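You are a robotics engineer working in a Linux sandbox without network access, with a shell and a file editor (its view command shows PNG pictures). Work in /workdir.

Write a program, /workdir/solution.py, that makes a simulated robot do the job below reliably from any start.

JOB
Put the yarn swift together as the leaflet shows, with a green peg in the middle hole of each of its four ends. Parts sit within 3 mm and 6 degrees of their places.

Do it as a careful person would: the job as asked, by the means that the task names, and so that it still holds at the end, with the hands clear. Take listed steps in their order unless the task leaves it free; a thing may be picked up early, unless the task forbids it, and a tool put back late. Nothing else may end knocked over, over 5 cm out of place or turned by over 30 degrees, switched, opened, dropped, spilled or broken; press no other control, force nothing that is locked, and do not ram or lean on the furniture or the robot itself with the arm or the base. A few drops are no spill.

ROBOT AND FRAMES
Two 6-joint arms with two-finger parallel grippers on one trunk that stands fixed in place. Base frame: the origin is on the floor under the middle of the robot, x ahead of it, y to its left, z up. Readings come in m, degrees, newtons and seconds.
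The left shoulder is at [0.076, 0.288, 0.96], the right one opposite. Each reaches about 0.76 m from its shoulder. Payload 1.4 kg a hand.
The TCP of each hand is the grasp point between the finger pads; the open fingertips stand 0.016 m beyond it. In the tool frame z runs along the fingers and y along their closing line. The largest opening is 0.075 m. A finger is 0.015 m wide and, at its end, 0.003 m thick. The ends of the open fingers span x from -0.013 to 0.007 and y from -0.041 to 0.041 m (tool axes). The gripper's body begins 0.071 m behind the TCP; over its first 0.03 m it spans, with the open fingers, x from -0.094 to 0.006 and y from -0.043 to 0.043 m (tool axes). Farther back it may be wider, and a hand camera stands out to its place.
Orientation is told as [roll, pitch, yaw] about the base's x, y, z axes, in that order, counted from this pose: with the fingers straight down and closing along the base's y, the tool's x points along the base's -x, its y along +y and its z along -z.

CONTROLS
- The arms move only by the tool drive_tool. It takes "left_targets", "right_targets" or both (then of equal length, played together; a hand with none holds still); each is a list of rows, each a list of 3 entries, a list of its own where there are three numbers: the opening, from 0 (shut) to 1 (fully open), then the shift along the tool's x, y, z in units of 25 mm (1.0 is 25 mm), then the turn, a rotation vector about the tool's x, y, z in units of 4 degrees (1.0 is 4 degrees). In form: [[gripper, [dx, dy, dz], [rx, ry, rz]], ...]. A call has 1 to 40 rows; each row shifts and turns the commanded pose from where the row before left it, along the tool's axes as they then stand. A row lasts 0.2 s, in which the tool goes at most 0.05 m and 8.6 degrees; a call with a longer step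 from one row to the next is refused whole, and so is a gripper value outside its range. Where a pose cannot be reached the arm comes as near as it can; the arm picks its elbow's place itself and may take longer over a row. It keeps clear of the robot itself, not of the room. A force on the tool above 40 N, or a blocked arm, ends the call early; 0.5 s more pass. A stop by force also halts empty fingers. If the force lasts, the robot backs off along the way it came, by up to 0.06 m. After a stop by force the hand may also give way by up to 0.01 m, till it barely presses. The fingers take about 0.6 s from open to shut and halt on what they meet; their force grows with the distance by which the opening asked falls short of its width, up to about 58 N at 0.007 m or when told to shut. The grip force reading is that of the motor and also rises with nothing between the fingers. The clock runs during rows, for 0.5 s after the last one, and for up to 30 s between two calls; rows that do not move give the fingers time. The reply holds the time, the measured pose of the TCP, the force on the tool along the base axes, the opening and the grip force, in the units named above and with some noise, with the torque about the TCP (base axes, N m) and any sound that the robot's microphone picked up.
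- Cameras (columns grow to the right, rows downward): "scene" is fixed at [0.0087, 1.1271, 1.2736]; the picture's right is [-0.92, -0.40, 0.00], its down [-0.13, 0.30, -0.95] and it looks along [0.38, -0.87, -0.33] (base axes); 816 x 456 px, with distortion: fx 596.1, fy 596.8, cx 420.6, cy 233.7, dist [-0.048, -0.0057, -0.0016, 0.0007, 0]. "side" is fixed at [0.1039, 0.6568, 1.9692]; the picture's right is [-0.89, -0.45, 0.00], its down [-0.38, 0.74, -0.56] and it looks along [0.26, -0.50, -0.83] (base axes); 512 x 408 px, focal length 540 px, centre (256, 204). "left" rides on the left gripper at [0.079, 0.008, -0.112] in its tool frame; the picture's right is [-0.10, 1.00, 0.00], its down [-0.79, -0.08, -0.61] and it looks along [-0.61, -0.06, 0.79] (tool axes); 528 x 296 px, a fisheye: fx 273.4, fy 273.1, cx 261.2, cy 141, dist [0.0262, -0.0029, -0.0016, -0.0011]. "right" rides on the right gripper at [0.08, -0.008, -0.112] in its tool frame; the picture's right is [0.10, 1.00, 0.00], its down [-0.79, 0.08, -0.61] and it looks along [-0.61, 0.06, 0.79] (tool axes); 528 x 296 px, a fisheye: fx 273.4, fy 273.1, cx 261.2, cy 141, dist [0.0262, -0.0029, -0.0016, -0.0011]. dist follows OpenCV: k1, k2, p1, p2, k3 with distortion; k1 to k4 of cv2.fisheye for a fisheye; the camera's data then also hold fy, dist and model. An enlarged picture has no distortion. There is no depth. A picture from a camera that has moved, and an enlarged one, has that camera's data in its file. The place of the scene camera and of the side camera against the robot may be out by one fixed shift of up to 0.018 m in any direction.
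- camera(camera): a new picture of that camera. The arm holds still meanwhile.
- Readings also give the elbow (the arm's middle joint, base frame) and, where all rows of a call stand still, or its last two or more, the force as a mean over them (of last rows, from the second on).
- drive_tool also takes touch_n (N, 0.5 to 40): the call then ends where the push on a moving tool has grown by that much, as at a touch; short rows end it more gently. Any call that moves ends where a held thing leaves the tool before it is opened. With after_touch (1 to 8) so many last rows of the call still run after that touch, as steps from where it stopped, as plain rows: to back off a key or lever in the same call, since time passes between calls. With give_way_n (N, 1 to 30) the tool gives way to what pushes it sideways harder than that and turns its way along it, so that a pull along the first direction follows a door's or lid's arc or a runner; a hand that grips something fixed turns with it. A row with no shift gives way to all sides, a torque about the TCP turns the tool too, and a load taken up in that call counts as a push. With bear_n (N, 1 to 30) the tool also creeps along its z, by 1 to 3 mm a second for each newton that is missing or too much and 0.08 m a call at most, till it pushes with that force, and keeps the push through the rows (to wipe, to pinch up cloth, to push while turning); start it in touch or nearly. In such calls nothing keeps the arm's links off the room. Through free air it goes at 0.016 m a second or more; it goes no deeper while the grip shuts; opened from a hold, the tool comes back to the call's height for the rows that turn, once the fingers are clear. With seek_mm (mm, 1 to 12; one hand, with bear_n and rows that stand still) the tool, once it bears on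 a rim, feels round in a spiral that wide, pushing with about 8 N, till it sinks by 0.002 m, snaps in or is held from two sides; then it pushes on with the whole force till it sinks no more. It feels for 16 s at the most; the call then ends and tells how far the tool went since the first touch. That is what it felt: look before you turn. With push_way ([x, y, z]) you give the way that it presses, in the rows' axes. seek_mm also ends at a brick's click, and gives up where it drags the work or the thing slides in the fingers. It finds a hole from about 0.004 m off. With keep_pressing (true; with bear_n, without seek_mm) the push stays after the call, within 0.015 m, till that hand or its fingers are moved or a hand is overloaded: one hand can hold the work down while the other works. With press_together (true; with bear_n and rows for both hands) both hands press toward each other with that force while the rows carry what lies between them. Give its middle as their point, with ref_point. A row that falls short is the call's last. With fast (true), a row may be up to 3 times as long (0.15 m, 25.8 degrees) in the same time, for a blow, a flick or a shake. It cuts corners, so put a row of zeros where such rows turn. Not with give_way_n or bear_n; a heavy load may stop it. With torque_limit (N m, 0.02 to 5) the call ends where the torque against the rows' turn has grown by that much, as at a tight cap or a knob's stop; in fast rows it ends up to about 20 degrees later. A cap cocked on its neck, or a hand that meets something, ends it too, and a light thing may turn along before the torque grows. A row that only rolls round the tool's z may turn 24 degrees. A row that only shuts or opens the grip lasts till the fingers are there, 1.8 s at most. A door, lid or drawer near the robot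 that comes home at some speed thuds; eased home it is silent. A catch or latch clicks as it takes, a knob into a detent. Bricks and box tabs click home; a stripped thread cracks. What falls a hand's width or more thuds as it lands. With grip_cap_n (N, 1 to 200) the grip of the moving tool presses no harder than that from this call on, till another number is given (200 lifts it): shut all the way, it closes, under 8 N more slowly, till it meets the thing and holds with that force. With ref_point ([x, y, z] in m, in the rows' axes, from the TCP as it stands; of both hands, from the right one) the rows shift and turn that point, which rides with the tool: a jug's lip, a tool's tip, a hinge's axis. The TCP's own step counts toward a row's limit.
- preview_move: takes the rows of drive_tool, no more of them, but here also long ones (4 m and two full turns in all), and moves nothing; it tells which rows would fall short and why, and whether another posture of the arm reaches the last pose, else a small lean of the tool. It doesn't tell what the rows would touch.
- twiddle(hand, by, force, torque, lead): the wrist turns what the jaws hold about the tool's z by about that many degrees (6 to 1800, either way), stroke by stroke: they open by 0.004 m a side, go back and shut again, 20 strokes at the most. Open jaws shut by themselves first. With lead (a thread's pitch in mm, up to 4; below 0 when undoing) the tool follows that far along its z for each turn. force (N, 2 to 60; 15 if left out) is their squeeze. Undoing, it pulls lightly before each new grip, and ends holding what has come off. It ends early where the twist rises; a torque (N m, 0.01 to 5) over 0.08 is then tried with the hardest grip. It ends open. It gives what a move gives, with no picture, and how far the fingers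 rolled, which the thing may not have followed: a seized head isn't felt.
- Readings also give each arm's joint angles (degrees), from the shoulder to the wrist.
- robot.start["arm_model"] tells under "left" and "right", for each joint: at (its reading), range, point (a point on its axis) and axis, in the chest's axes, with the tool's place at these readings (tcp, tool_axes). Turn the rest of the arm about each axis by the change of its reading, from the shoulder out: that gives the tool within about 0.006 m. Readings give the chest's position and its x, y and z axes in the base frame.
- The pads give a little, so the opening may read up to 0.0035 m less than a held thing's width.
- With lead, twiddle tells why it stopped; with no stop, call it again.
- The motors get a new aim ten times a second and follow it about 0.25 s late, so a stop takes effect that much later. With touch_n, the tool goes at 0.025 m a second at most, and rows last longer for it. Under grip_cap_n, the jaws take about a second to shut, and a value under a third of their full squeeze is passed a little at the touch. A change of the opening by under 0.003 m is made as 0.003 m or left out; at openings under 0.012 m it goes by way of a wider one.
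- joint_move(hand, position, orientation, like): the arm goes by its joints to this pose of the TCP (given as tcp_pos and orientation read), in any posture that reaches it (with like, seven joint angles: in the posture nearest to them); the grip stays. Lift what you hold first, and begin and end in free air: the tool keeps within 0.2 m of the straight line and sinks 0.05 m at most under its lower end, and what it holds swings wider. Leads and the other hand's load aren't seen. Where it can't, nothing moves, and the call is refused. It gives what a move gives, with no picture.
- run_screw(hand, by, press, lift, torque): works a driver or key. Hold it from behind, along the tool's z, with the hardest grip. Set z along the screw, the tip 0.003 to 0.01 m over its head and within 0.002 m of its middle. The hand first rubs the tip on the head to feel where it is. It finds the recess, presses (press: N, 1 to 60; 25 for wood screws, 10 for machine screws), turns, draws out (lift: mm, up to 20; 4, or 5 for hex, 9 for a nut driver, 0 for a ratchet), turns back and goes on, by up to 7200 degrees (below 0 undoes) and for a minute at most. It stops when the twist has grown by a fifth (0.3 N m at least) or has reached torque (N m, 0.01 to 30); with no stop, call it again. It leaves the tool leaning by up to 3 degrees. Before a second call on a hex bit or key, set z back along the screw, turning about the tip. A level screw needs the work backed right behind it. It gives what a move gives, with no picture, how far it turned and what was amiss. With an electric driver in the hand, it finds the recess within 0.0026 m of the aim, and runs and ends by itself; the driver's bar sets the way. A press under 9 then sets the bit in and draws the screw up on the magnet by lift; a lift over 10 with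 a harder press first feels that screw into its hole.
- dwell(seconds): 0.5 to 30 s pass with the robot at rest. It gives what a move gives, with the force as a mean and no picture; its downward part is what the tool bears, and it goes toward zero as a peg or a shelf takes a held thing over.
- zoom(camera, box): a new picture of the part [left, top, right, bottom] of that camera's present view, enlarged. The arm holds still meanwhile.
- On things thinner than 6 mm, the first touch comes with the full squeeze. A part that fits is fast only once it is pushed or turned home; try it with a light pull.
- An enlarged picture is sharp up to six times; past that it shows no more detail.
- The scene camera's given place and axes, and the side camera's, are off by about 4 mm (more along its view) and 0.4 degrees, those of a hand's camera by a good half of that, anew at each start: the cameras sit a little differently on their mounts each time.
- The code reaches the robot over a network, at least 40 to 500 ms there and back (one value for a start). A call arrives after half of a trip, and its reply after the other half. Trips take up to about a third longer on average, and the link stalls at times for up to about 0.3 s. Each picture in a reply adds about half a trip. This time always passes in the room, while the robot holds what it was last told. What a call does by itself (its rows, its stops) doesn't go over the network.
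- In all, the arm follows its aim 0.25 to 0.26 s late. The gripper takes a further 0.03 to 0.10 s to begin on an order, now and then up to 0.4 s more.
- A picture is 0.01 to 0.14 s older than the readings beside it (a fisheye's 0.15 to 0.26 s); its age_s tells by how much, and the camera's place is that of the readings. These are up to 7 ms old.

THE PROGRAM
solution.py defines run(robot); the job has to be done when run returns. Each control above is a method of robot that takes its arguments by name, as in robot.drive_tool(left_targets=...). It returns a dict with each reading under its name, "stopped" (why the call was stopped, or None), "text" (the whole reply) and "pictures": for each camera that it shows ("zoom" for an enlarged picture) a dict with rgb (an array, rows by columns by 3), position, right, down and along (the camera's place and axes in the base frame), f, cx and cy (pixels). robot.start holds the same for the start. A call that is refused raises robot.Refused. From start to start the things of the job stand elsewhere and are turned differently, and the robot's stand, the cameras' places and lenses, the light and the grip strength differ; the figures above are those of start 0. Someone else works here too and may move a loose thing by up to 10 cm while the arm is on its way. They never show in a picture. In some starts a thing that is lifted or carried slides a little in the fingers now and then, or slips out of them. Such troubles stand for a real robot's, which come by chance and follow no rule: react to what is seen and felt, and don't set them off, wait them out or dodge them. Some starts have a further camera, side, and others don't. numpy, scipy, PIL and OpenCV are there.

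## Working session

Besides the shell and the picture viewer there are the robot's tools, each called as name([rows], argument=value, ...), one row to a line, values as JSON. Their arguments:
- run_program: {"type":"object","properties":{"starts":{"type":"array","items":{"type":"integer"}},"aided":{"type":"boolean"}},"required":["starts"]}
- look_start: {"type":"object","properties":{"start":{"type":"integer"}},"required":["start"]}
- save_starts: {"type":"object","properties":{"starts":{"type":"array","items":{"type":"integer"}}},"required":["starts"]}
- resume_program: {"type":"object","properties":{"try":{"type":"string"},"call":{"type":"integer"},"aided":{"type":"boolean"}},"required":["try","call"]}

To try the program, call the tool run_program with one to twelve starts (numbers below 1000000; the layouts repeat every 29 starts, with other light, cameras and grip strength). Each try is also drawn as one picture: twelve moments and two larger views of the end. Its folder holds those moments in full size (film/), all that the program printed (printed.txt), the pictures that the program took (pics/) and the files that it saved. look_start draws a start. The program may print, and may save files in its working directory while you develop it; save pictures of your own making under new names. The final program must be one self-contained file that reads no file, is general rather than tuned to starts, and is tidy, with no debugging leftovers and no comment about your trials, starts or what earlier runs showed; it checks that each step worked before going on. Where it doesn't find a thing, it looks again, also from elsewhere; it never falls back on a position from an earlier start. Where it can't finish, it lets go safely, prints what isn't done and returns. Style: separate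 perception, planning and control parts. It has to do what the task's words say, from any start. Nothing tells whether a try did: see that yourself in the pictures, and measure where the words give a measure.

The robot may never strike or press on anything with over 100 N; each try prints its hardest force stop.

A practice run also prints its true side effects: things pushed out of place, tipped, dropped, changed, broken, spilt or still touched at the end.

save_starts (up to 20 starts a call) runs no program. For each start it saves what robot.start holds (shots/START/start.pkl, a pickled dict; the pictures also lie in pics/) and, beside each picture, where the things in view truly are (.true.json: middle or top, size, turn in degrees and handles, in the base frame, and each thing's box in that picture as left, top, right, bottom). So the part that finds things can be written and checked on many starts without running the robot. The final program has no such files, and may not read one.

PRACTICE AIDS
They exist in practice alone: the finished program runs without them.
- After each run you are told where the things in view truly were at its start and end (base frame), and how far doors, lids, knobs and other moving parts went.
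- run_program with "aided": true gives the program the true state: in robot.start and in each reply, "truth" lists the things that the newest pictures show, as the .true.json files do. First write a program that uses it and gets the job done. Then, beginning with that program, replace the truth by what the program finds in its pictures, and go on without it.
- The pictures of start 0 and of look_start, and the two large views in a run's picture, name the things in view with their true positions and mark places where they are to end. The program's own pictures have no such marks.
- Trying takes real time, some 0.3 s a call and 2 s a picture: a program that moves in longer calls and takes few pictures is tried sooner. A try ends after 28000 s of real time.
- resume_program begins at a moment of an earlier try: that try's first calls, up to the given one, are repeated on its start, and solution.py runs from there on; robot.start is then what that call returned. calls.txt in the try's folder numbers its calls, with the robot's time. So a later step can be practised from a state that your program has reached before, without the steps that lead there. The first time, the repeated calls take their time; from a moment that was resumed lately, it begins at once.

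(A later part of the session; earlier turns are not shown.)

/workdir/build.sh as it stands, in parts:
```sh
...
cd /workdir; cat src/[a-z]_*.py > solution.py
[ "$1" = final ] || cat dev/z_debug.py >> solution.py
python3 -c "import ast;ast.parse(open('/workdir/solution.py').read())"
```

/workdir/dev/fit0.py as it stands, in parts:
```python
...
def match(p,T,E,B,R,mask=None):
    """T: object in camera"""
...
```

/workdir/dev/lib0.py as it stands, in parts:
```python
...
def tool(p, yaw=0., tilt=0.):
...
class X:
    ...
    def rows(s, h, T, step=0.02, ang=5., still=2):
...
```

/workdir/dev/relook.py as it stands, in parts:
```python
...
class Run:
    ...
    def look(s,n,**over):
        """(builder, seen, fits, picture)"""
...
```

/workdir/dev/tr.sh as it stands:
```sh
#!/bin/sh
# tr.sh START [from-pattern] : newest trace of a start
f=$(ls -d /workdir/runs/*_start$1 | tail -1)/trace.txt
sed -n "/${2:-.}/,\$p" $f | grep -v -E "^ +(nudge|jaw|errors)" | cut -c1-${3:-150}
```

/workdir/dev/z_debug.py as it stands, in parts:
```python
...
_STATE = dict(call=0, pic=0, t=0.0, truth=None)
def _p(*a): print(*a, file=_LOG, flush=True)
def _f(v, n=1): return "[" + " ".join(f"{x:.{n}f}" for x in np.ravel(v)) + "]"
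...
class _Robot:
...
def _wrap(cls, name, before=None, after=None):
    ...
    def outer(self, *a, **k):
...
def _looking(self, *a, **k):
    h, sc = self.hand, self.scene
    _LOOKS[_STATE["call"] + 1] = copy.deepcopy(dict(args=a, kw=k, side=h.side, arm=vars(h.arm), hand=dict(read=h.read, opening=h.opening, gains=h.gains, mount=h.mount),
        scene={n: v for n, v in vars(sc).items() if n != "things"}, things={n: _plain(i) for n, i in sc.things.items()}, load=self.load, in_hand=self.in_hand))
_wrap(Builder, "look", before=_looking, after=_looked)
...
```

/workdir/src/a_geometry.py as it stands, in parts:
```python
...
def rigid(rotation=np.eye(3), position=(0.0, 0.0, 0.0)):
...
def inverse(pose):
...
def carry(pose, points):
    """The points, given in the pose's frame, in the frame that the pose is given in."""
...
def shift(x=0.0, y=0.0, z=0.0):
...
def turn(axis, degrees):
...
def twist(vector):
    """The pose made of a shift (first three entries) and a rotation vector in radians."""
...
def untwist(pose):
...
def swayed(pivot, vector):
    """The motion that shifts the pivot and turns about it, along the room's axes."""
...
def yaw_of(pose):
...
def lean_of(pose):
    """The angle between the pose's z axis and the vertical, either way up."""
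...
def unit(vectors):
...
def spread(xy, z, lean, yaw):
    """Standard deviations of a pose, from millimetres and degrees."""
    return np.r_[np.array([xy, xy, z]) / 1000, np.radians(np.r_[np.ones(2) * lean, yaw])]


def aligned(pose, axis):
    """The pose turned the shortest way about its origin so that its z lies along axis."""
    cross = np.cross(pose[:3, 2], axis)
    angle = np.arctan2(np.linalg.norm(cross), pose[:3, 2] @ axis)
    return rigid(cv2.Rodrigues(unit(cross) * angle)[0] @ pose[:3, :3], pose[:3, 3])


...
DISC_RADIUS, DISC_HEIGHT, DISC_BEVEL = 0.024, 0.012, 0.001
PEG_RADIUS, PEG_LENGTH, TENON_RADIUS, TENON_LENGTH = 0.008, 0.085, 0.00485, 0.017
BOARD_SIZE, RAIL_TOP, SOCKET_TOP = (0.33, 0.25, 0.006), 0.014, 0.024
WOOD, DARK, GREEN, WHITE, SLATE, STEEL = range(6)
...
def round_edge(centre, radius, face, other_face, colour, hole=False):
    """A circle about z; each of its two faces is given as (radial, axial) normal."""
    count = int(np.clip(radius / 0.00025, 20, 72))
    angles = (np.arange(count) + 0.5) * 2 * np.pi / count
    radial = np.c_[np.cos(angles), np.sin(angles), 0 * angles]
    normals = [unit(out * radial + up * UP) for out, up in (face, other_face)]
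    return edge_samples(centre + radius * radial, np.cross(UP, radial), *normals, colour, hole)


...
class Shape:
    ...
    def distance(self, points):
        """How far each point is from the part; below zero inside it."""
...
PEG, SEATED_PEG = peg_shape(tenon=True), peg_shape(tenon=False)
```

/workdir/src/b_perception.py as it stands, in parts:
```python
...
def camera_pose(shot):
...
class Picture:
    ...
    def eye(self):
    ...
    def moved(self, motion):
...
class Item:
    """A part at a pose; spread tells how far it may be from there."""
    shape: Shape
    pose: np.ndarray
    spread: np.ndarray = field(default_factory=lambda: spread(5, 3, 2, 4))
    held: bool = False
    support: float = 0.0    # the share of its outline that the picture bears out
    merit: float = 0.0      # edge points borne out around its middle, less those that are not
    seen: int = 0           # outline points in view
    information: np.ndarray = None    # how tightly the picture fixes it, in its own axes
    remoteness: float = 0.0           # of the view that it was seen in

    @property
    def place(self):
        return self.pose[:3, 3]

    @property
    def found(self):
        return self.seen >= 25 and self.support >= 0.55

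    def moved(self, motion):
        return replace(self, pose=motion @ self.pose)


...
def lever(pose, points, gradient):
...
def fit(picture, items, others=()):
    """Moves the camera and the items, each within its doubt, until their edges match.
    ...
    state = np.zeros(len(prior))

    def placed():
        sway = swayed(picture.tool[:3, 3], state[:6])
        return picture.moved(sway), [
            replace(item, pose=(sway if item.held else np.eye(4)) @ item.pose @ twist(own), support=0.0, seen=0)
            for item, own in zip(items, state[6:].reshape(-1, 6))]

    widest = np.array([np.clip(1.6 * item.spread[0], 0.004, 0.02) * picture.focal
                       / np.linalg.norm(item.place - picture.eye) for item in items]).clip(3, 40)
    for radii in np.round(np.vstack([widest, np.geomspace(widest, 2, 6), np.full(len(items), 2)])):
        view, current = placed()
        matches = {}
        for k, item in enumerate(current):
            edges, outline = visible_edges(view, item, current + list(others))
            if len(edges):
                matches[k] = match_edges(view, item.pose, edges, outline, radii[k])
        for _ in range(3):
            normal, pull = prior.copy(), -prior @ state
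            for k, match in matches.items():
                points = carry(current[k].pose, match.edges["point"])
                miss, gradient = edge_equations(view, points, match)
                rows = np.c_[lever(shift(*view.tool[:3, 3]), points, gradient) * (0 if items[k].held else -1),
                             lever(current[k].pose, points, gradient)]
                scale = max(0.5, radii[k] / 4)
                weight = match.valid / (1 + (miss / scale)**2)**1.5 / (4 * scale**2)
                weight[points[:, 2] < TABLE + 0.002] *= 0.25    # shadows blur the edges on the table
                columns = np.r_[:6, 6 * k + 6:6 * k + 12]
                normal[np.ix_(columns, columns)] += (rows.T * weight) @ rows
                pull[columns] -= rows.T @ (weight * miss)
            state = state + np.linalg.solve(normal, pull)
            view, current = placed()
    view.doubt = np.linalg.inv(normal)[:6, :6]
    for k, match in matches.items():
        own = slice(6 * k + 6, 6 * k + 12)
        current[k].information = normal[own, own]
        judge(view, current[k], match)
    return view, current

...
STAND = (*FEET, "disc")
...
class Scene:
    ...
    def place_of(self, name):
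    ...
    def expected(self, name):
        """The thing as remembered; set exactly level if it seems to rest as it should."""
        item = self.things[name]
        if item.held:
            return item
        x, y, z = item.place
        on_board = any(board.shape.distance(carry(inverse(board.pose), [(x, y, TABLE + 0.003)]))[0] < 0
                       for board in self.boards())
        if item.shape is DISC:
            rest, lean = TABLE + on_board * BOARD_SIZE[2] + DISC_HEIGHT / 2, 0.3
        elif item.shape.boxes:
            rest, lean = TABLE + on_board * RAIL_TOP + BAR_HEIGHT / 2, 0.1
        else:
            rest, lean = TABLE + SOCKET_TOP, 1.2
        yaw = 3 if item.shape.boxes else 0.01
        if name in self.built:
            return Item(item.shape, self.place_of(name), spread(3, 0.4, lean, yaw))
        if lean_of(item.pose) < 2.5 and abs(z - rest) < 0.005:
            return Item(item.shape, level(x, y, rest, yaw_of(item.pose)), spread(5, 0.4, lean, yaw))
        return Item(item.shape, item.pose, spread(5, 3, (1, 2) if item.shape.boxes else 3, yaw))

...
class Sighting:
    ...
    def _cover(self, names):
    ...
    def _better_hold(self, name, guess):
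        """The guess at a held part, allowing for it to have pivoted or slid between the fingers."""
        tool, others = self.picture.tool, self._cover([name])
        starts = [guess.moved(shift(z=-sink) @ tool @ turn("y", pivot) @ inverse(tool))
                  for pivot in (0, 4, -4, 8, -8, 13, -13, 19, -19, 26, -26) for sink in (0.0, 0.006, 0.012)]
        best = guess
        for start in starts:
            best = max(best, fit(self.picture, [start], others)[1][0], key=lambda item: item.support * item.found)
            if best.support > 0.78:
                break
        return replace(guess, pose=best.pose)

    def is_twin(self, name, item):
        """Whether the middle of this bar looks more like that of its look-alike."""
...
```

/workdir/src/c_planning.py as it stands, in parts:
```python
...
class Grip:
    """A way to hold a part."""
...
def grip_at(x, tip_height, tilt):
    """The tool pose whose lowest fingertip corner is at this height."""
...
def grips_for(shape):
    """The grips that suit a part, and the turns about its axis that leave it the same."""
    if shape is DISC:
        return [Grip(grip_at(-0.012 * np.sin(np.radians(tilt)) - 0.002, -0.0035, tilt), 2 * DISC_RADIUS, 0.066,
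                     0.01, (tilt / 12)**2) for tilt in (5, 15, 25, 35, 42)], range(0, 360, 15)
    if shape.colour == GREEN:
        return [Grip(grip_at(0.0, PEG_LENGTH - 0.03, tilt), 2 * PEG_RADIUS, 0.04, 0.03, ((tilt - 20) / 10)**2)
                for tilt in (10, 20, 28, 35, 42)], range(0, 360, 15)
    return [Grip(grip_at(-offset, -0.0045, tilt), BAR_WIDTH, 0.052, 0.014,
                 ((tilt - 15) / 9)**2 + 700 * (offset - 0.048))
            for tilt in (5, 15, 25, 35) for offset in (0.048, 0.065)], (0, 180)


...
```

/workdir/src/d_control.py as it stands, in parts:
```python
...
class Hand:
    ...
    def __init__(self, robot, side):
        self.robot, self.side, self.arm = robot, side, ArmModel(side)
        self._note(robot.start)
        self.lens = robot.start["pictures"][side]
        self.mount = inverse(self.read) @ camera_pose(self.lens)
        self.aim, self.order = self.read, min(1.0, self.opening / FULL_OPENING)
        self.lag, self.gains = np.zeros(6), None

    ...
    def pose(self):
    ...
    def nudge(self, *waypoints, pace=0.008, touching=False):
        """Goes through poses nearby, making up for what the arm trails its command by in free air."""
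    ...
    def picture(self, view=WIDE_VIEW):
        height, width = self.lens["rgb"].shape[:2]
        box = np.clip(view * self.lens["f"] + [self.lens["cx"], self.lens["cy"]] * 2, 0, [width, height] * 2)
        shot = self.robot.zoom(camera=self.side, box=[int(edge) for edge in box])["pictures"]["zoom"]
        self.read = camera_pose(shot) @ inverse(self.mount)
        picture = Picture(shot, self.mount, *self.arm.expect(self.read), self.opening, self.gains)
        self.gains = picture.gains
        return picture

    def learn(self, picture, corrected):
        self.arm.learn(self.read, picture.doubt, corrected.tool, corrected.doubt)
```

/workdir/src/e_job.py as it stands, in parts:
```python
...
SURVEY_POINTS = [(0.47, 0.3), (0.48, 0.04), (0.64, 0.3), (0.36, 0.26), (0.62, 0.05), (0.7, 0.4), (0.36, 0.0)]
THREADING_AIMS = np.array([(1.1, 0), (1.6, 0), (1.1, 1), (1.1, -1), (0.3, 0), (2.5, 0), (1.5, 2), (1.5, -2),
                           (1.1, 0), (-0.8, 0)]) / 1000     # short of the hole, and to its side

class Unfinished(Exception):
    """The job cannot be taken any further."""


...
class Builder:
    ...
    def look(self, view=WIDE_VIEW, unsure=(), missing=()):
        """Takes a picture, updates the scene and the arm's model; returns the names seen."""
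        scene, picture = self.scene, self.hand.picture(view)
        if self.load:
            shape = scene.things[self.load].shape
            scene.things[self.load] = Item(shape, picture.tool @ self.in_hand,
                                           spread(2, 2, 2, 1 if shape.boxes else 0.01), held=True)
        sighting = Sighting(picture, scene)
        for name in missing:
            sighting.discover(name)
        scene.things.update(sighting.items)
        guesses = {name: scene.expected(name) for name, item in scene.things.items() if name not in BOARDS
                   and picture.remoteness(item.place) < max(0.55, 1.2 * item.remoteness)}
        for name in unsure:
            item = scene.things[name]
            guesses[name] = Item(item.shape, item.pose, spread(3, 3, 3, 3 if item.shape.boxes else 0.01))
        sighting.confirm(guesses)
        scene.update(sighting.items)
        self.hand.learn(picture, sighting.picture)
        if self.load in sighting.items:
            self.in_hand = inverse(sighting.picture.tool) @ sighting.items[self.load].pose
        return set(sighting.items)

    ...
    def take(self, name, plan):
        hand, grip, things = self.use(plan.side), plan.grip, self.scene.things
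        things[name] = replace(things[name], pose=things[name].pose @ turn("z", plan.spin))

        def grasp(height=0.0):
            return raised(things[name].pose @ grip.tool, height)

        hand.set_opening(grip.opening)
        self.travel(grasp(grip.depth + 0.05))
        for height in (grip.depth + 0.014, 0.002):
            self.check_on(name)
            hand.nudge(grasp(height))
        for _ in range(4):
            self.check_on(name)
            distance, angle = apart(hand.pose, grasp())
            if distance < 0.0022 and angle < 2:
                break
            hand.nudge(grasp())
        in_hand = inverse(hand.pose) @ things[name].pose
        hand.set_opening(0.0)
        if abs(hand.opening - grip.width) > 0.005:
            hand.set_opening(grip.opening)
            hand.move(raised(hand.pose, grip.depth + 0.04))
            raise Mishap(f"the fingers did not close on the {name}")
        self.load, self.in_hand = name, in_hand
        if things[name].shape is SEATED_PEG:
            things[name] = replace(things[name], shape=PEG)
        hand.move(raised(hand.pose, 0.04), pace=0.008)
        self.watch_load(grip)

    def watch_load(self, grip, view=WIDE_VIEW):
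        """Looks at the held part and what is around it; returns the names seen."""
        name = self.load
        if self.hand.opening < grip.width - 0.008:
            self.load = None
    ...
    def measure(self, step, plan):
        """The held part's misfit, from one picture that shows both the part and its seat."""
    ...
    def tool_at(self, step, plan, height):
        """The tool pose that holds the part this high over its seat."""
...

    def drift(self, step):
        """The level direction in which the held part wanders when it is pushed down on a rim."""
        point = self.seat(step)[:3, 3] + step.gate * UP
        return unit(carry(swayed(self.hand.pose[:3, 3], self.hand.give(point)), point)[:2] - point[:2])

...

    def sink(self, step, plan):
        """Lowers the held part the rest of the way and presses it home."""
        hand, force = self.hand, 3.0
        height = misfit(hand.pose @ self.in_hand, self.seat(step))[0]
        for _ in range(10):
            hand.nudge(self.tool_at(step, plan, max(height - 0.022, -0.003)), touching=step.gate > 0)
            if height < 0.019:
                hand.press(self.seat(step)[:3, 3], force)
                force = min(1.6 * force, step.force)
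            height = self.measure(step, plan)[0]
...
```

```bash
cd /workdir; cp -r src bak/src_2; python3 - <<'EOF'
import re
def sub(path,a,b,n=1):
    s=open(path).read(); assert s.count(a)>=1,(path,a); assert n==0 or s.count(a)==n,(path,a,s.count(a)); open(path,'w').write(s.replace(a,b))
A,B,C,D,E=['src/'+f for f in ('a_geometry.py','b_perception.py','c_planning.py','d_control.py','e_job.py')]
sub(A,'''    return np.r_[np.array([xy, xy, z]) / 1000, np.radians(np.r_[np.ones(2) * lean, yaw])]


def aligned(pose, axis):
    """The pose turned the shortest way about its origin so that its z lies along axis."""
    cross = np.cross(pose[:3, 2], axis)
    angle = np.arctan2(np.linalg.norm(cross), pose[:3, 2] @ axis)
    return rigid(cv2.Rodrigues(unit(cross) * angle)[0] @ pose[:3, :3], pose[:3, 3])
''','''    return np.r_[np.r_[np.ones(2) * xy, z] / 1000, np.radians(np.r_[np.ones(2) * lean, yaw])]
''')
sub(A,"PEG_RADIUS, PEG_LENGTH, TENON_RADIUS, TENON_LENGTH = 0.008, 0.085, 0.00485, 0.017","PEG_RADIUS, PEG_LENGTH, TENON_RADIUS, TENON_LENGTH = 0.0079, 0.085, 0.0048, 0.017")
sub(A,"    count = int(np.clip(radius / 0.00025, 20, 72))","    count = int(np.clip(radius / (0.00015 if colour == GREEN else 0.00025), 20, 72))")
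sub(B,"    held: bool = False\n","    held: bool = False\n    pivot: np.ndarray = field(default_factory=lambda: np.zeros(3))  # the point that it would turn about\n")
sub(B,"""            replace(item, pose=(sway if item.held else np.eye(4)) @ item.pose @ twist(own), support=0.0, seen=0)
""","""            replace(item, pose=(sway if item.held else np.eye(4)) @ item.pose @ swayed(item.pivot, own),
                    support=0.0, seen=0)
""")
sub(B,"""    widest = np.array([np.clip(1.6 * item.spread[0], 0.004, 0.02) * picture.focal
""","""    widest = np.array([np.clip(1.6 * item.spread[2 * item.held], 0.004 * (not item.held), 0.02) * picture.focal
""")
sub(B,"""                             lever(current[k].pose, points, gradient)]
""","""                             lever(current[k].pose @ shift(*items[k].pivot), points, gradient)]
""")
sub(B,"""                columns = np.r_[:6, 6 * k + 6:6 * k + 12]
                normal[np.ix_(columns, columns)] += (rows.T * weight) @ rows
                pull[columns] -= rows.T @ (weight * miss)
""","""                # A peg has flats, so its girth is left free: it tells nothing about the distance.
                girth = weight * (match.edges["colour"] == GREEN) * (abs(match.edges["tangent"][:, 2]) > 0.9)
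                weighted = rows.T * weight - np.outer(rows.T @ girth, girth) / (girth.sum() + 1)
                columns = np.r_[:6, 6 * k + 6:6 * k + 12]
                normal[np.ix_(columns, columns)] += weighted @ rows
                pull[columns] -= weighted @ miss
""")
sub(B,'''        tool, others = self.picture.tool, self._cover([name])
        starts = [guess.moved(shift(z=-sink) @ tool @ turn("y", pivot) @ inverse(tool))
                  for pivot in (0, 4, -4, 8, -8, 13, -13, 19, -19, 26, -26) for sink in (0.0, 0.006, 0.012)]
        best = guess
        for start in starts:
            best = max(best, fit(self.picture, [start], others)[1][0], key=lambda item: item.support * item.found)
            if best.support > 0.78:
                break
        return replace(guess, pose=best.pose)
''','''        tool, others = self.picture.tool, self._cover([name])
        loose = replace(guess, spread=guess.spread * (2, 2, 4, 2, 2, 2))
        starts = [loose.moved(shift(z=-sink) @ tool @ turn("y", pivot) @ inverse(tool))
                  for pivot in (0, 4, -4, 8, -8, 13, -13, 19, -19, 26, -26) for sink in (0.0, 0.006, 0.012)]
        best = guess
        for start in [guess, *starts]:
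            best = max(best, fit(self.picture, [start], others)[1][0], key=lambda item: item.support * item.found)
            if best.support > 0.78:
                break
        return replace(guess, pose=best.pose)
''')
sub(B,'''        if name in self.built:
            return Item(item.shape, self.place_of(name), spread(3, 0.4, lean, yaw))
''','''        if name in self.built:
            rocks = name not in STAND and "upper arm" in self.built
            return Item(item.shape, self.place_of(name), spread(3, 0.4, max(lean, 1.0 * rocks), yaw))
''')
sub(C,'''        return [Grip(grip_at(0.0, PEG_LENGTH - 0.03, tilt), 2 * PEG_RADIUS, 0.04, 0.03, ((tilt - 20) / 10)**2)
                for tilt in (10, 20, 28, 35, 42)], range(0, 360, 15)
''','''        return [Grip(grip_at(0.0, PEG_LENGTH - depth, tilt), 2 * PEG_RADIUS, 0.04, depth,
                     ((tilt - 15) / 10)**2 + 100 * (0.05 - depth))
                for tilt in (10, 20, 28, 35, 42) for depth in (0.05, 0.03)], range(0, 360, 15)
''')
sub(D,'''        self.mount = inverse(self.read) @ camera_pose(self.lens)
''','''        self.mount = self.told_mount = inverse(self.read) @ camera_pose(self.lens)
''')
sub(D,"        self.read = camera_pose(shot) @ inverse(self.mount)\n","        self.read = camera_pose(shot) @ inverse(self.told_mount)\n")
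sub(D,'''    def learn(self, picture, corrected):''','''    def recentre(self, offset):
        """Takes in that the camera shows the middle of the jaws this far along the tool's y."""
        self.mount = shift(y=-offset) @ self.mount
        self.arm.errors[13] += 1000 * offset

    def learn(self, picture, corrected):''')
sub(E,'''            scene.things[self.load] = Item(shape, picture.tool @ self.in_hand,
                                           spread(2, 2, 2, 1 if shape.boxes else 0.01), held=True)
''','''            doubt = spread((0.4, 1), 0.5, (0.7, 1.5), 0.7 if shape.boxes else 0.01)
            scene.things[self.load] = Item(shape, picture.tool @ self.in_hand, doubt, True, inverse(self.in_hand)[:3, 3])
''')
sub(E,'''        self.watch_load(grip)

''','''        self.watch_load(grip)
        offset = carry(self.in_hand, grip.tool[:3, 3])[1]
        hand.recentre(offset)
        self.in_hand = shift(y=-offset) @ self.in_hand

''')
s=open(E).read()
a=s.index("    def drift(self, step):"); b=s.index("    def sink(self, step, plan):")
s=s[:a]+'''    def miss(self, step):
        """How far the held part's leading end is from the seat's axis, along the room's x and y."""
        seat, part = self.seat(step), self.scene.things[step.name]
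        end = carry(part.pose, (0, 0, -TENON_LENGTH * (part.shape is PEG)))
        return (end - carry(seat, (0, 0, carry(inverse(seat), end)[2])))[:2]

    def thread(self, step, plan):
        """Gets the held part started on the pin or in its hole, in short steps with a look after each."""
        hand, gate = self.hand, step.gate
        aim, blocked = np.zeros(2), 0
        for _ in range(40):
            height, _, lean, twisted = self.measure(step, plan)
            height, miss = height - gate, self.miss(step)
            if height < -0.0055:
                return
            touching = height < 0.001
            blocked = (blocked + 1) * touching
            if blocked > 4 or touching and np.linalg.norm(miss) > 0.0035:
                aim, goal = np.zeros(2), 0.009
            elif touching:
                aim, goal = aim - miss, height - 0.005
            else:
                ready = np.linalg.norm(miss) < 0.0012 and max(lean, twisted) < 1.5
                goal = -0.003 if ready and height < 0.006 else max(0.0035, height - max(0.005, 0.6 * height))
            hand.nudge(shift(*aim) @ self.tool_at(step, plan, gate + goal), pace=0.013, touching=touching)
        raise Unfinished(f"the {step.name} would not go in")

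'''+s[b:]
a=s.index("THREADING_AIMS"); b=s.index("\n\nclass Unfinished")
s=s[:a]+s[b:]
open(E,'w').write(s)
Z='dev/z_debug.py'
s=open(Z).read()
s=re.sub(r'_wrap\(Builder, "drift".*\n','''_wrap(Builder, "miss", after=lambda self, out, step: _p("        miss r/t", _f(1000 * (turn("z", -yaw_of(self.hand.pose) + 180)[:2, :2] @ out)), "host lean %.1f z %.1f" % (lean_of(self.seat(step)), 1000 * self.seat(step)[2, 3])))\n''',s)
s=s.replace('''load=self.load, in_hand=self.in_hand))''','''load=self.load, in_hand=self.in_hand,
        hands={sd: dict({k: v for k, v in vars(x).items() if k not in ("robot", "lens")}, arm=vars(x.arm)) for sd, x in self.hands.items()},
        step=_STATE.get("step") and vars(_STATE["step"]), plan=_STATE.get("plan") and dict(vars(_STATE["plan"]), grip=vars(_STATE["plan"].grip))))''')
open(Z,'w').write(s)
EOF
./build.sh; python3 dev/lint.py; cd dev; sed -i 's/vars(h).update(L\[.hand.\]);/vars(h).update(L["hand"]);/' relook.py; python3 - <<'EOF'
from relook import *
R=Run('/workdir/runs/018_start0')
rel=inverse(grip_at(0.0, PEG_LENGTH - 0.03, 28)); ih=None
for n in range(215,240,2):
    if ih is not None: R.looks[n]['in_hand']=ih
    b,seen,fits,q=R.look(n); ih=b.in_hand; th=b.scene.things
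    e=untwist(inverse(rel)@ih); s=''
    if 'upper arm' in seen:
        a=th['upper arm']; seat=a.pose@shift(np.sign(carry(inverse(a.pose),th['second peg'].place)[0])*0.105,0,0.009)
        s='tip %s arm lean %.1f z %.1f'%(carry(inverse(seat)@th['second peg'].pose,(0,0,-0.017))*1000,lean_of(a.pose),seat[2,3]*1000)
    print(n,len(fits),['%.2f'%th[k].support for k in sorted(seen)],e[:3]*1000,np.degrees(e[3:5]),s)
EOF
```

```text
unused: []
215 6 ['0.94', '0.98', '0.94'] [-0.02  2.54  1.89] [-0.17  0.4 ] 
217 4 ['0.86', '1.00'] [-0.15  2.57  1.9 ] [-0.03  0.36] tip [-2.91 15.22 26.55] arm lean 1.1 z 790.1
219 2 ['0.84', '1.00'] [-0.16  2.69  1.96] [0.06 0.29] tip [1.72 4.75 6.63] arm lean 0.6 z 789.0
221 2 ['0.79', '1.00'] [-0.15  2.67  1.94] [0.04 0.25] tip [-0.84  0.8   8.34] arm lean 0.2 z 788.3
223 3 ['0.82', '1.00'] [-0.27  2.75  2.17] [0.13 0.03] tip [ 0.03 -0.24 -1.94] arm lean 0.1 z 787.9
225 2 ['0.88', '1.00'] [-0.33  2.73  2.16] [0.1  0.03] tip [ 0.3  -0.35  7.74] arm lean 0.2 z 788.4
227 2 ['0.89', '1.00'] [-0.29  2.7   2.17] [0.08 0.02] tip [-2.57  2.3   3.07] arm lean 0.1 z 788.2
229 2 ['0.89', '1.00'] [-0.29  2.73  2.17] [0.12 0.03] tip [-1.96  0.87  5.36] arm lean 0.1 z 788.2
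231 2 ['0.89', '1.00'] [-0.31  2.75  2.22] [ 0.14 -0.07] tip [-0.84 -0.49 -0.69] arm lean 1.2 z 785.9
233 4 ['0.87', '1.00'] [-0.38  2.69  2.31] [ 0.11 -0.12] tip [-1.23  0.53 10.38] arm lean 0.6 z 789.2
235 4 ['0.85', '1.00'] [-0.35  2.71  2.25] [ 0.09 -0.13] tip [-2.07  3.48 -0.21] arm lean 0.3 z 787.5
237 4 ['0.93', '1.00'] [-0.42  2.69  2.35] [ 0.12 -0.19] tip [-0.81  2.97  6.06] arm lean 0.3 z 788.6
239 4 ['0.86', '0.73'] [-0.46  2.7   2.42] [ 0.12 -0.26] tip [0.89 2.9  0.08] arm lean 3.0 z 782.6
```

run_program(starts=[0,2,3], aided=true)

```text
start 0: the program ran to its end; ended at 388 s after 291 calls; force stops 0; side effects: swift peg is still touched; picture: runs/020_start0/film.png
truly, at the start (base frame, m): swift base middle [0.494, -0.008, 0.77], turned -12.0 degrees; dark cross foot middle [0.486, 0.196, 0.763], turned -14.0 degrees; bearing disc middle [0.653, -0.287, 0.752], turned -36.0 degrees; swift arm middle [0.505, 0.273, 0.763], turned -14.0 degrees; swift arm middle [0.524, 0.351, 0.763], turned -14.0 degrees; green yarn peg middle [0.411, -0.324, 0.798], turned -84.0 degrees; green yarn peg middle [0.421, -0.423, 0.798], turned -84.0 degrees; green yarn peg middle [0.51, -0.313, 0.798], turned -84.0 degrees; green yarn peg middle [0.521, -0.412, 0.798], turned -84.0 degrees; closet door middle [0.377, -0.766, 1.056], slid to 0.88 (shut 0.0, open 0.88); swift bar board middle [0.505, 0.273, 0.747], turned -104.0 degrees; swift peg board middle [0.516, -0.373, 0.752], turned -84.0 degrees
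truly, at the end (base frame, m): swift base middle [0.456, -0.03, 0.77], turned 0.0 degrees; dark cross foot middle [0.457, -0.03, 0.749], turned -90.0 degrees; bearing disc middle [0.457, -0.03, 0.764], turned 26.0 degrees; swift arm middle [0.456, -0.03, 0.779], turned 36.0 degrees; swift arm middle [0.456, -0.03, 0.779], turned -53.0 degrees; green yarn peg middle [0.409, -0.324, 0.798], turned -84.0 degrees; green yarn peg middle [0.42, -0.423, 0.798], turned -84.0 degrees; green yarn peg middle [0.393, 0.054, 0.822], turned 26.0 degrees; green yarn peg middle [0.232, -0.342, 1.001], turned -69.0 degrees; swift bar board middle [0.505, 0.273, 0.747], turned -104.0 degrees; swift peg board middle [0.515, -0.373, 0.752], turned -84.0 degrees; closet door middle [0.377, -0.766, 1.056], slid to 0.88 (shut 0.0, open 0.88)
truly, parts that move: closet door slides from 0 (shut) to 880 (open) mm: 880 at the start, 880 to 880 on the way, 880 at the end
Trying again: the first peg was not where it had been.
Not finished: lost sight of the swift.

start 2: the program ran to its end; ended at 279 s after 109 calls; force stops 0; side effects: none; picture: runs/020_start2/film.png
truly, at the start (base frame, m): swift base middle [0.541, 0.052, 0.77], turned 13.0 degrees; dark cross foot middle [0.491, 0.337, 0.763], turned 1.0 degrees; bearing disc middle [0.57, -0.18, 0.752], turned 65.0 degrees; swift arm middle [0.49, 0.417, 0.763], turned 1.0 degrees; swift arm middle [0.488, 0.497, 0.763], turned 1.0 degrees; green yarn peg middle [0.402, -0.13, 0.798], turned -91.0 degrees; green yarn peg middle [0.4, -0.23, 0.798], turned -91.0 degrees; green yarn peg middle [0.502, -0.132, 0.798], turned -91.0 degrees; green yarn peg middle [0.5, -0.232, 0.798], turned -91.0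 degrees; closet door middle [0.377, -0.616, 1.056], slid to 0.88 (shut 0.0, open 0.88); swift bar board middle [0.49, 0.417, 0.747], turned -89.0 degrees; swift peg board middle [0.501, -0.192, 0.752], turned -91.0 degrees
truly, at the end (base frame, m): swift base middle [0.541, 0.03, 0.757], turned 2.0 degrees; dark cross foot middle [0.491, 0.337, 0.763], turned 1.0 degrees; bearing disc middle [0.57, -0.18, 0.752], turned 65.0 degrees; swift arm middle [0.49, 0.417, 0.763], turned 1.0 degrees; swift arm middle [0.488, 0.497, 0.763], turned 1.0 degrees; green yarn peg middle [0.402, -0.13, 0.798], turned -91.0 degrees; green yarn peg middle [0.4, -0.23, 0.798], turned -91.0 degrees; green yarn peg middle [0.502, -0.132, 0.798], turned -91.0 degrees; green yarn peg middle [0.5, -0.232, 0.798], turned -91.0 degrees; closet door middle [0.377, -0.616, 1.056], slid to 0.88 (shut 0.0, open 0.88); swift bar board middle [0.49, 0.417, 0.747], turned -89.0 degrees; swift peg board middle [0.501, -0.192, 0.752], turned -91.0 degrees
truly, parts that move: closet door slides from 0 (shut) to 880 (open) mm: 880 at the start, 880 to 880 on the way, 880 at the end
Trying again: the base was not where it had been.
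Not finished: the base is out of reach.

start 3: the program ran to its end; ended at 157 s after 128 calls; force stops 0; side effects: swift foot is still touched; picture: runs/020_start3/film.png
truly, at the start (base frame, m): swift base middle [0.546, 0.168, 0.77], turned 5.0 degrees; dark cross foot middle [0.529, 0.28, 0.763], turned 5.0 degrees; bearing disc middle [0.647, -0.143, 0.752], turned -78.0 degrees; swift arm middle [0.522, 0.36, 0.763], turned 5.0 degrees; swift arm middle [0.514, 0.44, 0.763], turned 5.0 degrees; green yarn peg middle [0.406, -0.197, 0.798], turned -80.0 degrees; green yarn peg middle [0.423, -0.295, 0.798], turned -80.0 degrees; green yarn peg middle [0.505, -0.18, 0.798], turned -80.0 degrees; green yarn peg middle [0.522, -0.278, 0.798], turned -80.0 degrees; closet door middle [0.377, -0.666, 1.056], slid to 0.88 (shut 0.0, open 0.88); swift peg board middle [0.515, -0.239, 0.752], turned -80.0 degrees; swift bar board middle [0.522, 0.36, 0.747], turned -85.0 degrees
truly, at the end (base frame, m): swift base middle [0.47, 0.043, 0.77], turned 7.0 degrees; dark cross foot middle [0.287, 0.341, 1.003], turned 7.0 degrees; bearing disc middle [0.647, -0.143, 0.752], turned -78.0 degrees; swift arm middle [0.522, 0.36, 0.763], turned 5.0 degrees; swift arm middle [0.514, 0.44, 0.763], turned 5.0 degrees; green yarn peg middle [0.406, -0.197, 0.798], turned -80.0 degrees; green yarn peg middle [0.423, -0.295, 0.798], turned -80.0 degrees; green yarn peg middle [0.505, -0.18, 0.798], turned -80.0 degrees; green yarn peg middle [0.522, -0.278, 0.798], turned -80.0 degrees; closet door middle [0.377, -0.666, 1.056], slid to 0.88 (shut 0.0, open 0.88); swift bar board middle [0.522, 0.36, 0.747], turned -85.0 degrees; swift peg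 board middle [0.515, -0.239, 0.752], turned -80.0 degrees
truly, parts that move: closet door slides from 0 (shut) to 880 (open) mm: 880 at the start, 880 to 880 on the way, 880 at the end
Not finished: the cross foot would not go in.
```

```bash
cd /workdir; dev/tr.sh 0 "STEP cross" 170 | sed 's/ hand\[.*//' | awk '/miss r/{printf " %s", substr($0,9); next} {printf "\n%s", $0}' | cut -c1-140
```

```text
STEP cross foot seat [0.453 -0.033 0.749] yaw 90
TAKE cross foot #34 t=61.7 left tilt 25 x-48 spins 0 180 cost 3 at [0.480 0.196 0.763]
  #37 l ft99 lo98 up98 W[-6 2] grasp[-3.2 -2.3 63.2][0.0 0.1 -0.2]
  #39 l ft96 lo95 up99 W[-6 2] grasp[1.7 0.4 32.4][0.2 -0.6 -0.1]
  #41 l ft99 lo88 W[-5 1] grasp[0.8 0.3 2.0][-0.1 -0.2 -0.1]
  #44 l ft99 lo96 up98 W[-6 1] seat[-230.7 22.1 44.8][-1.1 1.3 77.7]
  #46 l ba99 ft92 W[-10 -5] seat[-6.7 4.5 80.4][-0.4 1.5 0.2] miss r/t [-6.7 4.6] host lean 0.0 z 749.0
  #48 l ba94 ft95 W[-10 -5] seat[-1.7 -1.1 59.3][-0.1 0.5 -0.1] miss r/t [-1.7 -1.1] host lean 0.0 z 749.0
  #50 l ba92 ft96 W[-9 -5] seat[0.3 0.3 56.5][0.4 -0.0 -0.2] miss r/t [0.3 0.3] host lean 0.0 z 749.0
  #52 l ba90 ft95 W[-10 -5] seat[0.6 -0.1 50.0][0.1 -0.0 -0.2] miss r/t [0.6 -0.1] host lean 0.0 z 749.0
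  #54 l ba87 ft95 W[-9 -5] seat[1.0 0.7 46.9][0.2 -0.1 -0.2] miss r/t [1.0 0.7] host lean 0.0 z 749.0
  #56 l ba89 ft86 W[-10 -5] seat[0.7 0.8 43.6][0.1 -0.0 -0.2] miss r/t [0.7 0.8] host lean 0.0 z 749.0
  #58 l ba96 ft97 W[-9 -5] seat[0.7 0.4 23.0][0.3 0.1 0.2]
  #60 l ba98 ft96 W[-8 -5] seat[0.3 0.0 2.2][-0.1 -0.3 0.2]
    press 3
  #63 l ba96 ft99 W[-8 -6] seat[0.5 0.1 0.8][-0.0 0.3 0.1]
  #66 l ba95 ft97 W[-8 -6] sits[0.1 0.7 0.7 0.1]
STEP disc seat [0.448 -0.039 0.764] yaw -0
TAKE disc #66 t=103.5 right tilt 35 x-9 spins 345 45 cost 24 at [0.652 -0.292 0.752]
  #70 r di99 W[6 0] grasp[-7.0 -9.8 55.3][-0.4 0.2 -0.0]
  #72 r di98 W[7 1] grasp[-0.1 -0.9 23.1][-0.2 0.0 0.1]
  #74 r di95 W[7 0] grasp[1.7 0.2 2.5][0.1 -0.0 -0.4]
  #76 r di91 W[7 1] grasp[0.5 0.1 -0.9][0.0 -0.2 -0.0]
  #79 r di88 W[6 0] seat[-25.0 -321.0 21.8][0.2 0.9 -59.9]
  #81 r ba95 di92 ft93 W[5 1] seat[-14.1 4.5 69.5][-0.1 -0.3 1.8] miss r/t [-14.0 4.9] host lean 0.0 z 764.0
  #83 r ba98 di93 ft91 W[5 0] seat[-1.2 1.6 56.6][0.1 -0.2 0.8] miss r/t [-1.2 1.6] host lean 0.0 z 764.0
  #85 r ba96 di97 ft91 W[5 -0] seat[1.9 -0.3 49.5][-0.0 -0.3 -0.1] miss r/t [1.9 -0.3] host lean 0.0 z 764.0
  #87 r ba99 di96 ft94 W[5 -0] seat[-1.4 -0.7 44.7][-0.2 0.3 -0.2] miss r/t [-1.4 -0.7] host lean 0.0 z 764.0
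  #89 r ba99 di95 ft91 W[5 -1] seat[0.9 0.1 45.0][0.1 0.2 0.0] miss r/t [0.9 0.1] host lean 0.0 z 764.0
  #91 r ba94 di95 ft94 W[5 -2] seat[0.3 0.0 41.0][-0.0 -0.1 -0.0] miss r/t [0.3 0.0] host lean 0.0 z 764.0
  #93 r ba96 di93 ft88 W[4 -3] seat[0.6 -0.3 40.9][-0.1 -0.3 -0.0] miss r/t [0.6 -0.3] host lean 0.0 z 764.0
  #95 r ba98 di95 ft91 W[4 -3] seat[0.5 -0.3 40.9][-0.1 -0.3 -0.0] miss r/t [0.5 -0.3] host lean 0.0 z 764.0
  #97 r ba98 di95 ft88 seat[-0.3 -0.3 40.1][-0.2 -0.3 -0.1] miss r/t [-0.3 -0.3] host lean 0.0 z 764.0
  #99 r ba94 di87 ft88 W[4 -3] seat[-1.0 -0.3 39.4][-0.1 -0.2 -0.1] miss r/t [-1.0 -0.3] host lean 0.0 z 764.0
  #101 r ba99 di95 ft91 W[4 -4] seat[-2.2 -0.1 44.8][0.1 0.7 -0.1] miss r/t [-2.2 -0.1] host lean 0.0 z 764.0
  #103 r ba98 di95 ft94 W[4 -4] seat[0.6 -0.2 46.8][-0.0 -0.2 -0.0] miss r/t [0.6 -0.2] host lean 0.0 z 764.0
  #105 r ba95 di97 ft92 W[4 -4] seat[1.7 -0.4 44.5][-0.3 -0.9 -0.0] miss r/t [1.7 -0.4] host lean 0.0 z 764.0
  #107 r ba97 di93 ft97 W[4 -4] seat[-0.4 0.0 44.5][-0.0 0.2 -0.0] miss r/t [-0.4 0.0] host lean 0.0 z 764.0
  #109 r ba95 di95 ft91 W[4 -5] seat[0.7 -0.2 41.3][-0.0 0.1 -0.0] miss r/t [0.7 -0.2] host lean 0.0 z 764.0
  #111 r ba95 di95 ft86 seat[0.8 -0.2 41.3][-0.1 -0.2 -0.0] miss r/t [0.8 -0.2] host lean 0.0 z 764.0
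  #113 r ba93 di95 ft91 W[4 -5] seat[0.7 -0.2 41.2][-0.1 -0.1 -0.0] miss r/t [0.7 -0.2] host lean 0.0 z 764.0
  #115 r ba95 di95 ft86 seat[0.6 -0.3 41.2][-0.1 -0.2 -0.0] miss r/t [0.6 -0.3] host lean 0.0 z 764.0
  #117 r ba95 di91 ft81 W[4 -5] seat[-1.5 -0.1 38.8][-0.0 0.1 -0.1] miss r/t [-1.5 -0.1] host lean 0.0 z 764.0
  #119 r ba99 di92 ft94 seat[-1.5 -0.2 44.5][0.2 1.0 -0.1] miss r/t [-1.5 -0.2] host lean 0.0 z 764.0
  #121 r ba98 di93 ft94 seat[0.8 -0.2 48.0][0.1 -0.3 -0.0] miss r/t [0.8 -0.2] host lean 0.0 z 764.0
  #123 r ba99 di91 ft94 seat[0.3 0.1 47.0][-0.1 -0.4 -0.0] miss r/t [0.3 0.1] host lean 0.0 z 764.0
  #125 r ba92 di93 ft94 seat[0.2 0.2 42.3][-0.1 -0.3 -0.0] miss r/t [0.2 0.2] host lean 0.0 z 764.0
  #127 r ba95 di95 ft91 seat[0.9 -0.1 41.7][-0.1 -0.4 -0.0] miss r/t [0.9 -0.1] host lean 0.0 z 764.0
  #129 r ba95 di96 ft91 seat[0.6 -0.1 41.5][-0.1 -0.5 -0.0] miss r/t [0.6 -0.1] host lean 0.0 z 764.0
  #131 r ba94 di96 ft94 seat[-0.2 0.1 40.8][-0.1 -0.3 -0.0] miss r/t [-0.2 0.1] host lean 0.0 z 764.0
  #133 r ba94 di96 ft94 seat[-0.3 0.1 40.7][-0.1 -0.3 -0.0] miss r/t [-0.3 0.1] host lean 0.0 z 764.0
  #135 r ba99 di92 ft94 seat[-1.3 0.2 47.7][0.0 0.4 -0.0] miss r/t [-1.3 0.2] host lean 0.0 z 764.0
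  #137 r ba99 di93 ft91 seat[2.2 0.3 49.9][0.2 -0.4 0.1] miss r/t [2.2 0.3] host lean 0.0 z 764.0
  #139 r ba99 di92 ft91 seat[-0.6 -0.5 46.7][-0.2 -0.0 -0.1] miss r/t [-0.6 -0.5] host lean 0.0 z 764.0
  #141 r ba96 di92 ft88 W[5 -7] seat[1.4 -0.0 42.0][-0.0 -0.3 0.0] miss r/t [1.4 -0.0] host lean 0.0 z 764.0
  #143 r ba93 di91 ft88 W[5 -8] seat[1.2 -0.1 41.8][-0.1 -0.4 0.0] miss r/t [1.2 -0.1] host lean 0.0 z 764.0
  #145 r ba91 di88 ft94 W[5 -9] seat[-1.5 -0.2 38.7][0.0 -0.1 -0.0] miss r/t [-1.5 -0.2] host lean 0.0 z 764.0
  #147 r ba86 di95 ft88 W[5 -9] seat[-1.2 -0.4 34.8][0.0 0.0 -0.0] miss r/t [-1.2 -0.4] host lean 0.0 z 764.0
  #149 r ba89 di82 ft95 seat[-0.5 -0.4 13.9][-0.3 -0.1 -0.1]
    press 3
  #152 r ba92 di80 ft85 W[5 -9] seat[-0.1 -0.2 0.8][-0.0 -0.4 -0.0]
  #155 r ba95 di96 ft99 W[5 -9] sits[1.0 0.5 0.5 44.9]
STEP lower arm seat [0.463 -0.040 0.779] yaw -2
TAKE lower arm #155 t=194.4 left tilt 15 x-48 spins 0 0 cost 1 at [0.499 0.274 0.763]
  #159 l lo99 up99 W[-3 1] grasp[-5.2 -0.1 64.9][-0.9 -0.5 0.6]
  #161 l lo99 up99 W[-4 0] grasp[2.4 -0.3 31.1][-0.4 -0.4 -0.3]
  #163 l lo99 up98 W[-4 0] grasp[1.1 -0.7 2.7][-0.0 0.0 -0.4]
  #165 l lo98 up99 W[-5 -0] grasp[-0.3 -0.1 0.0][0.2 0.1 0.1]
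  #168 l lo98 up99 W[-4 1] seat[18.2 314.2 15.8][-0.2 1.5 -9.6]
  #170 l ft99 lo99 W[-3 -1] seat[4.7 -3.3 54.5][0.9 1.0 -3.4] miss r/t [4.9 -3.0] host lean 0.0 z 779.0
  #172 l ft99 lo98 W[-4 -0] seat[0.2 1.9 33.2][0.7 0.6 0.2] miss r/t [0.2 1.9] host lean 0.0 z 779.0
  #174 l ft99 lo99 W[-4 -0] seat[0.7 -0.4 34.1][0.1 -0.1 0.2] miss r/t [0.7 -0.4] host lean 0.0 z 779.0
  #176 l ft99 lo99 W[-4 -0] seat[-0.5 0.2 28.2][0.1 -0.1 0.2] miss r/t [-0.5 0.2] host lean 0.0 z 779.0
  #178 l ft99 lo99 W[-5 0] seat[-0.4 0.1 27.0][0.2 -0.2 0.3] miss r/t [-0.4 0.1] host lean 0.0 z 779.0
  #180 l ft99 lo99 W[-4 1] seat[-0.7 -0.0 23.8][0.1 -0.2 0.0] miss r/t [-0.7 -0.0] host lean 0.0 z 779.0
  #182 l ba90 ft99 lo97 W[-5 0] seat[-0.2 -0.4 9.1][-0.3 -0.6 0.0]
    press 3
  #185 l ba89 ft99 lo97 W[-5 0] seat[-0.7 -0.4 0.7][-0.2 -0.5 0.2]
  #188 l ba93 di99 ft99 lo99 W[-4 0] sits[0.7 1.0 0.3 0.2]
STEP upper arm seat [0.453 -0.031 0.779] yaw 90
TAKE upper arm #188 t=238.5 left tilt 25 x-48 spins 0 180 cost 3 at [0.519 0.352 0.763]
  #191 l up99 W[-3 2] grasp[-0.0 -2.2 67.3][0.2 -0.7 0.2]
  #193 l up99 W[-3 2] grasp[1.1 0.4 28.8][0.0 -0.3 -0.2]
  #195 l up99 W[-3 2] grasp[-0.3 0.6 3.1][-0.1 -0.1 0.1]
  #197 l up99 W[-3 2] grasp[-0.3 0.7 -0.7][-0.1 0.0 0.1]
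  #200 l up99 W[-2 2] seat[-382.5 63.4 13.6][-1.7 1.3 77.0]
  #202 l ba99 lo99 up99 W[-9 -8] seat[-12.6 -0.1 44.9][-0.5 1.0 0.4] miss r/t [-12.6 0.2] host lean 0.0 z 779.1
  #204 l ba99 lo99 up98 W[-8 -8] seat[-0.7 -0.0 30.1][-0.2 0.3 -0.1] miss r/t [-0.7 -0.0] host lean 0.0 z 779.1
  #206 l ba99 lo99 up97 W[-9 -7] seat[0.3 -0.1 23.6][0.1 -0.1 -0.0] miss r/t [0.3 -0.1] host lean 0.0 z 779.1
  #208 l ba99 lo99 up99 W[-9 -8] seat[0.8 0.5 20.0][0.1 -0.2 -0.0] miss r/t [0.8 0.5] host lean 0.0 z 779.1
  #210 l ba99 lo99 up99 W[-8 -7] seat[0.6 0.3 19.4][-0.1 -0.4 -0.0] miss r/t [0.6 0.3] host lean 0.0 z 779.1
  #212 l ba99 lo99 up99 W[-8 -8] seat[-0.7 0.1 16.4][0.2 -0.1 0.2] miss r/t [-0.7 0.2] host lean 0.0 z 779.1
  #214 l ba99 lo99 up99 W[-9 -8] seat[0.1 -0.1 14.6][0.2 -0.1 0.1] miss r/t [0.1 -0.1] host lean 0.0 z 779.1
    press 3
  #217 l ba96 lo99 up99 W[-9 -8] seat[0.3 0.0 0.1][0.1 -0.0 0.0]
  #220 l ba99 lo99 up99 W[-8 -8] sits[0.1 0.0 0.1 0.0]
STEP first peg seat [0.450 0.066 0.788] yaw 90
TAKE first peg #220 t=280.3 right tilt 28 x0 spins 0 315 cost 2 at [0.508 -0.316 0.764]
  #224 r p196 W[-1 -4] grasp[-2.8 0.4 101.5][0.4 0.1 0.4]
  #226 r p196 W[-0 -3] grasp[1.9 2.0 67.1][0.4 -0.5 -0.0]
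  #228 r p164 p397 W[-1 -2] grasp[1.7 0.8 -0.3][-0.2 -0.6 -0.1]
  #231 r p193 W[-1 -3] seat[-229.6 -310.3 11.0][-0.3 0.5 -45.3]
  #233 r p187 up99 W[5 -4] seat[-10.6 8.4 45.7][-0.6 0.3 1.0] miss r/t [-10.6 8.3] host lean 0.8 z 789.5
  #235 r p193 up99 W[7 -4] seat[-2.0 4.7 27.5][-0.3 0.6 0.7] miss r/t [-2.2 4.6] host lean 0.7 z 789.3
  #237 r p193 up99 W[6 -5] seat[3.4 -1.7 22.1][0.5 -0.4 0.1] miss r/t [3.6 -1.5] host lean 0.5 z 789.0
  #239 r p190 up99 W[6 -4] seat[-0.5 -2.0 17.1][0.5 0.4 -0.2] miss r/t [-0.6 -1.9] host lean 0.4 z 788.8
  #241 r p189 up99 W[6 -3] seat[-0.8 -2.9 17.2][3.1 -2.9 -0.3] miss r/t [0.1 -2.0] host lean 3.2 z 782.2
  #243 r p196 up99 W[6 -4] seat[1.7 -0.5 17.2][0.3 -0.7 -0.8] miss r/t [1.9 -0.4] host lean 2.8 z 782.8
  #245 r p193 up99 W[7 -3] seat[2.1 -0.6 17.2][-0.0 -1.2 -0.9] miss r/t [2.4 -0.7] host lean 2.8 z 782.9
  #247 r p194 up99 W[7 -3] seat[2.5 -1.0 17.2][-0.3 -1.3 -1.2] miss r/t [2.9 -1.1] host lean 2.6 z 783.2
  #249 r p193 up99 W[7 -4] seat[3.1 0.7 17.3][-2.1 2.1 -1.6] miss r/t [2.5 0.1] host lean 0.4 z 788.6
  #251 r p198 up99 W[7 -4] seat[-1.1 2.1 18.7][-0.4 1.1 -0.5] miss r/t [-1.4 2.0] host lean 0.5 z 789.0
  #253 r p197 up99 W[6 -4] seat[-0.7 0.1 20.0][0.3 -0.0 0.2] miss r/t [-0.7 0.1] host lean 0.4 z 788.7
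  #255 r p197 up99 W[6 -4] seat[2.2 -0.4 20.8][0.3 -0.7 0.2] miss r/t [2.4 -0.3] host lean 0.3 z 788.4
  #257 r p198 up99 W[6 -4] seat[0.6 -2.0 20.1][0.1 -0.0 -0.3] miss r/t [0.6 -1.9] host lean 0.2 z 788.3
  #259 r p197 up99 W[5 -3] seat[0.6 -1.7 20.1][0.0 -0.0 -0.3] miss r/t [0.6 -1.7] host lean 0.1 z 788.2
  #261 r p198 up99 W[5 -4] seat[-1.8 -1.2 17.2][-0.0 0.4 0.0] miss r/t [-1.9 -1.2] host lean 0.1 z 788.2
  #263 r p195 up99 W[5 -4] seat[0.4 0.4 14.2][-1.2 0.5 0.4] miss r/t [0.2 0.0] host lean 1.1 z 790.0
  #265 r p194 up99 W[6 -4] seat[-0.2 0.3 5.4][-0.6 0.6 -0.9] miss r/t [-0.4 0.1] host lean 1.0 z 789.9
    press 3
  #268 r p197 up99 W[6 -4] seat[-0.5 0.0 0.4][1.0 -1.2 -0.2]
  #271 r p183 lo95 W[6 4] sits[1.4 2.0 3.4 58.2]
TAKE first peg #271 t=341.7 left tilt 20 x0 spins 285 225 cost 0 at [0.432 0.070 0.789]
  #275 l ba76 ft67 W[-0 -4]
SEARCH first peg
  #277 l p499 p198 W[13 -5] grasp[-206.8 548.2 143.0][0.3 0.2 -31.5]
      p4[0.434 -0.431 0.764]y-0l0.2 p1[0.533 -0.414 0.764]y-0l0.2
TAKE first peg #277 t=356.9 right tilt 28 x0 spins 345 300 cost 2 at [0.533 -0.414 0.764]
  #281 r p198 W[6 -2] grasp[3.7 -0.8 104.9][-0.1 0.5 0.3]
  #283 r p192 W[5 -2] grasp[3.4 0.1 65.6][0.4 -0.1 -0.3]
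  #285 r p199 W[4 -1] grasp[0.6 -0.4 1.3][-0.1 0.4 -0.3]
  #288 r p295 p199 W[3 -1] seat[-288.7 -395.2 11.2][-0.1 0.4 -62.6]
  #290 r ft99 p162 W[4 -0] seat[-6.2 1.3 42.3][0.4 -5.0 2.1]
END real 674s cpu 48s calls 291
```

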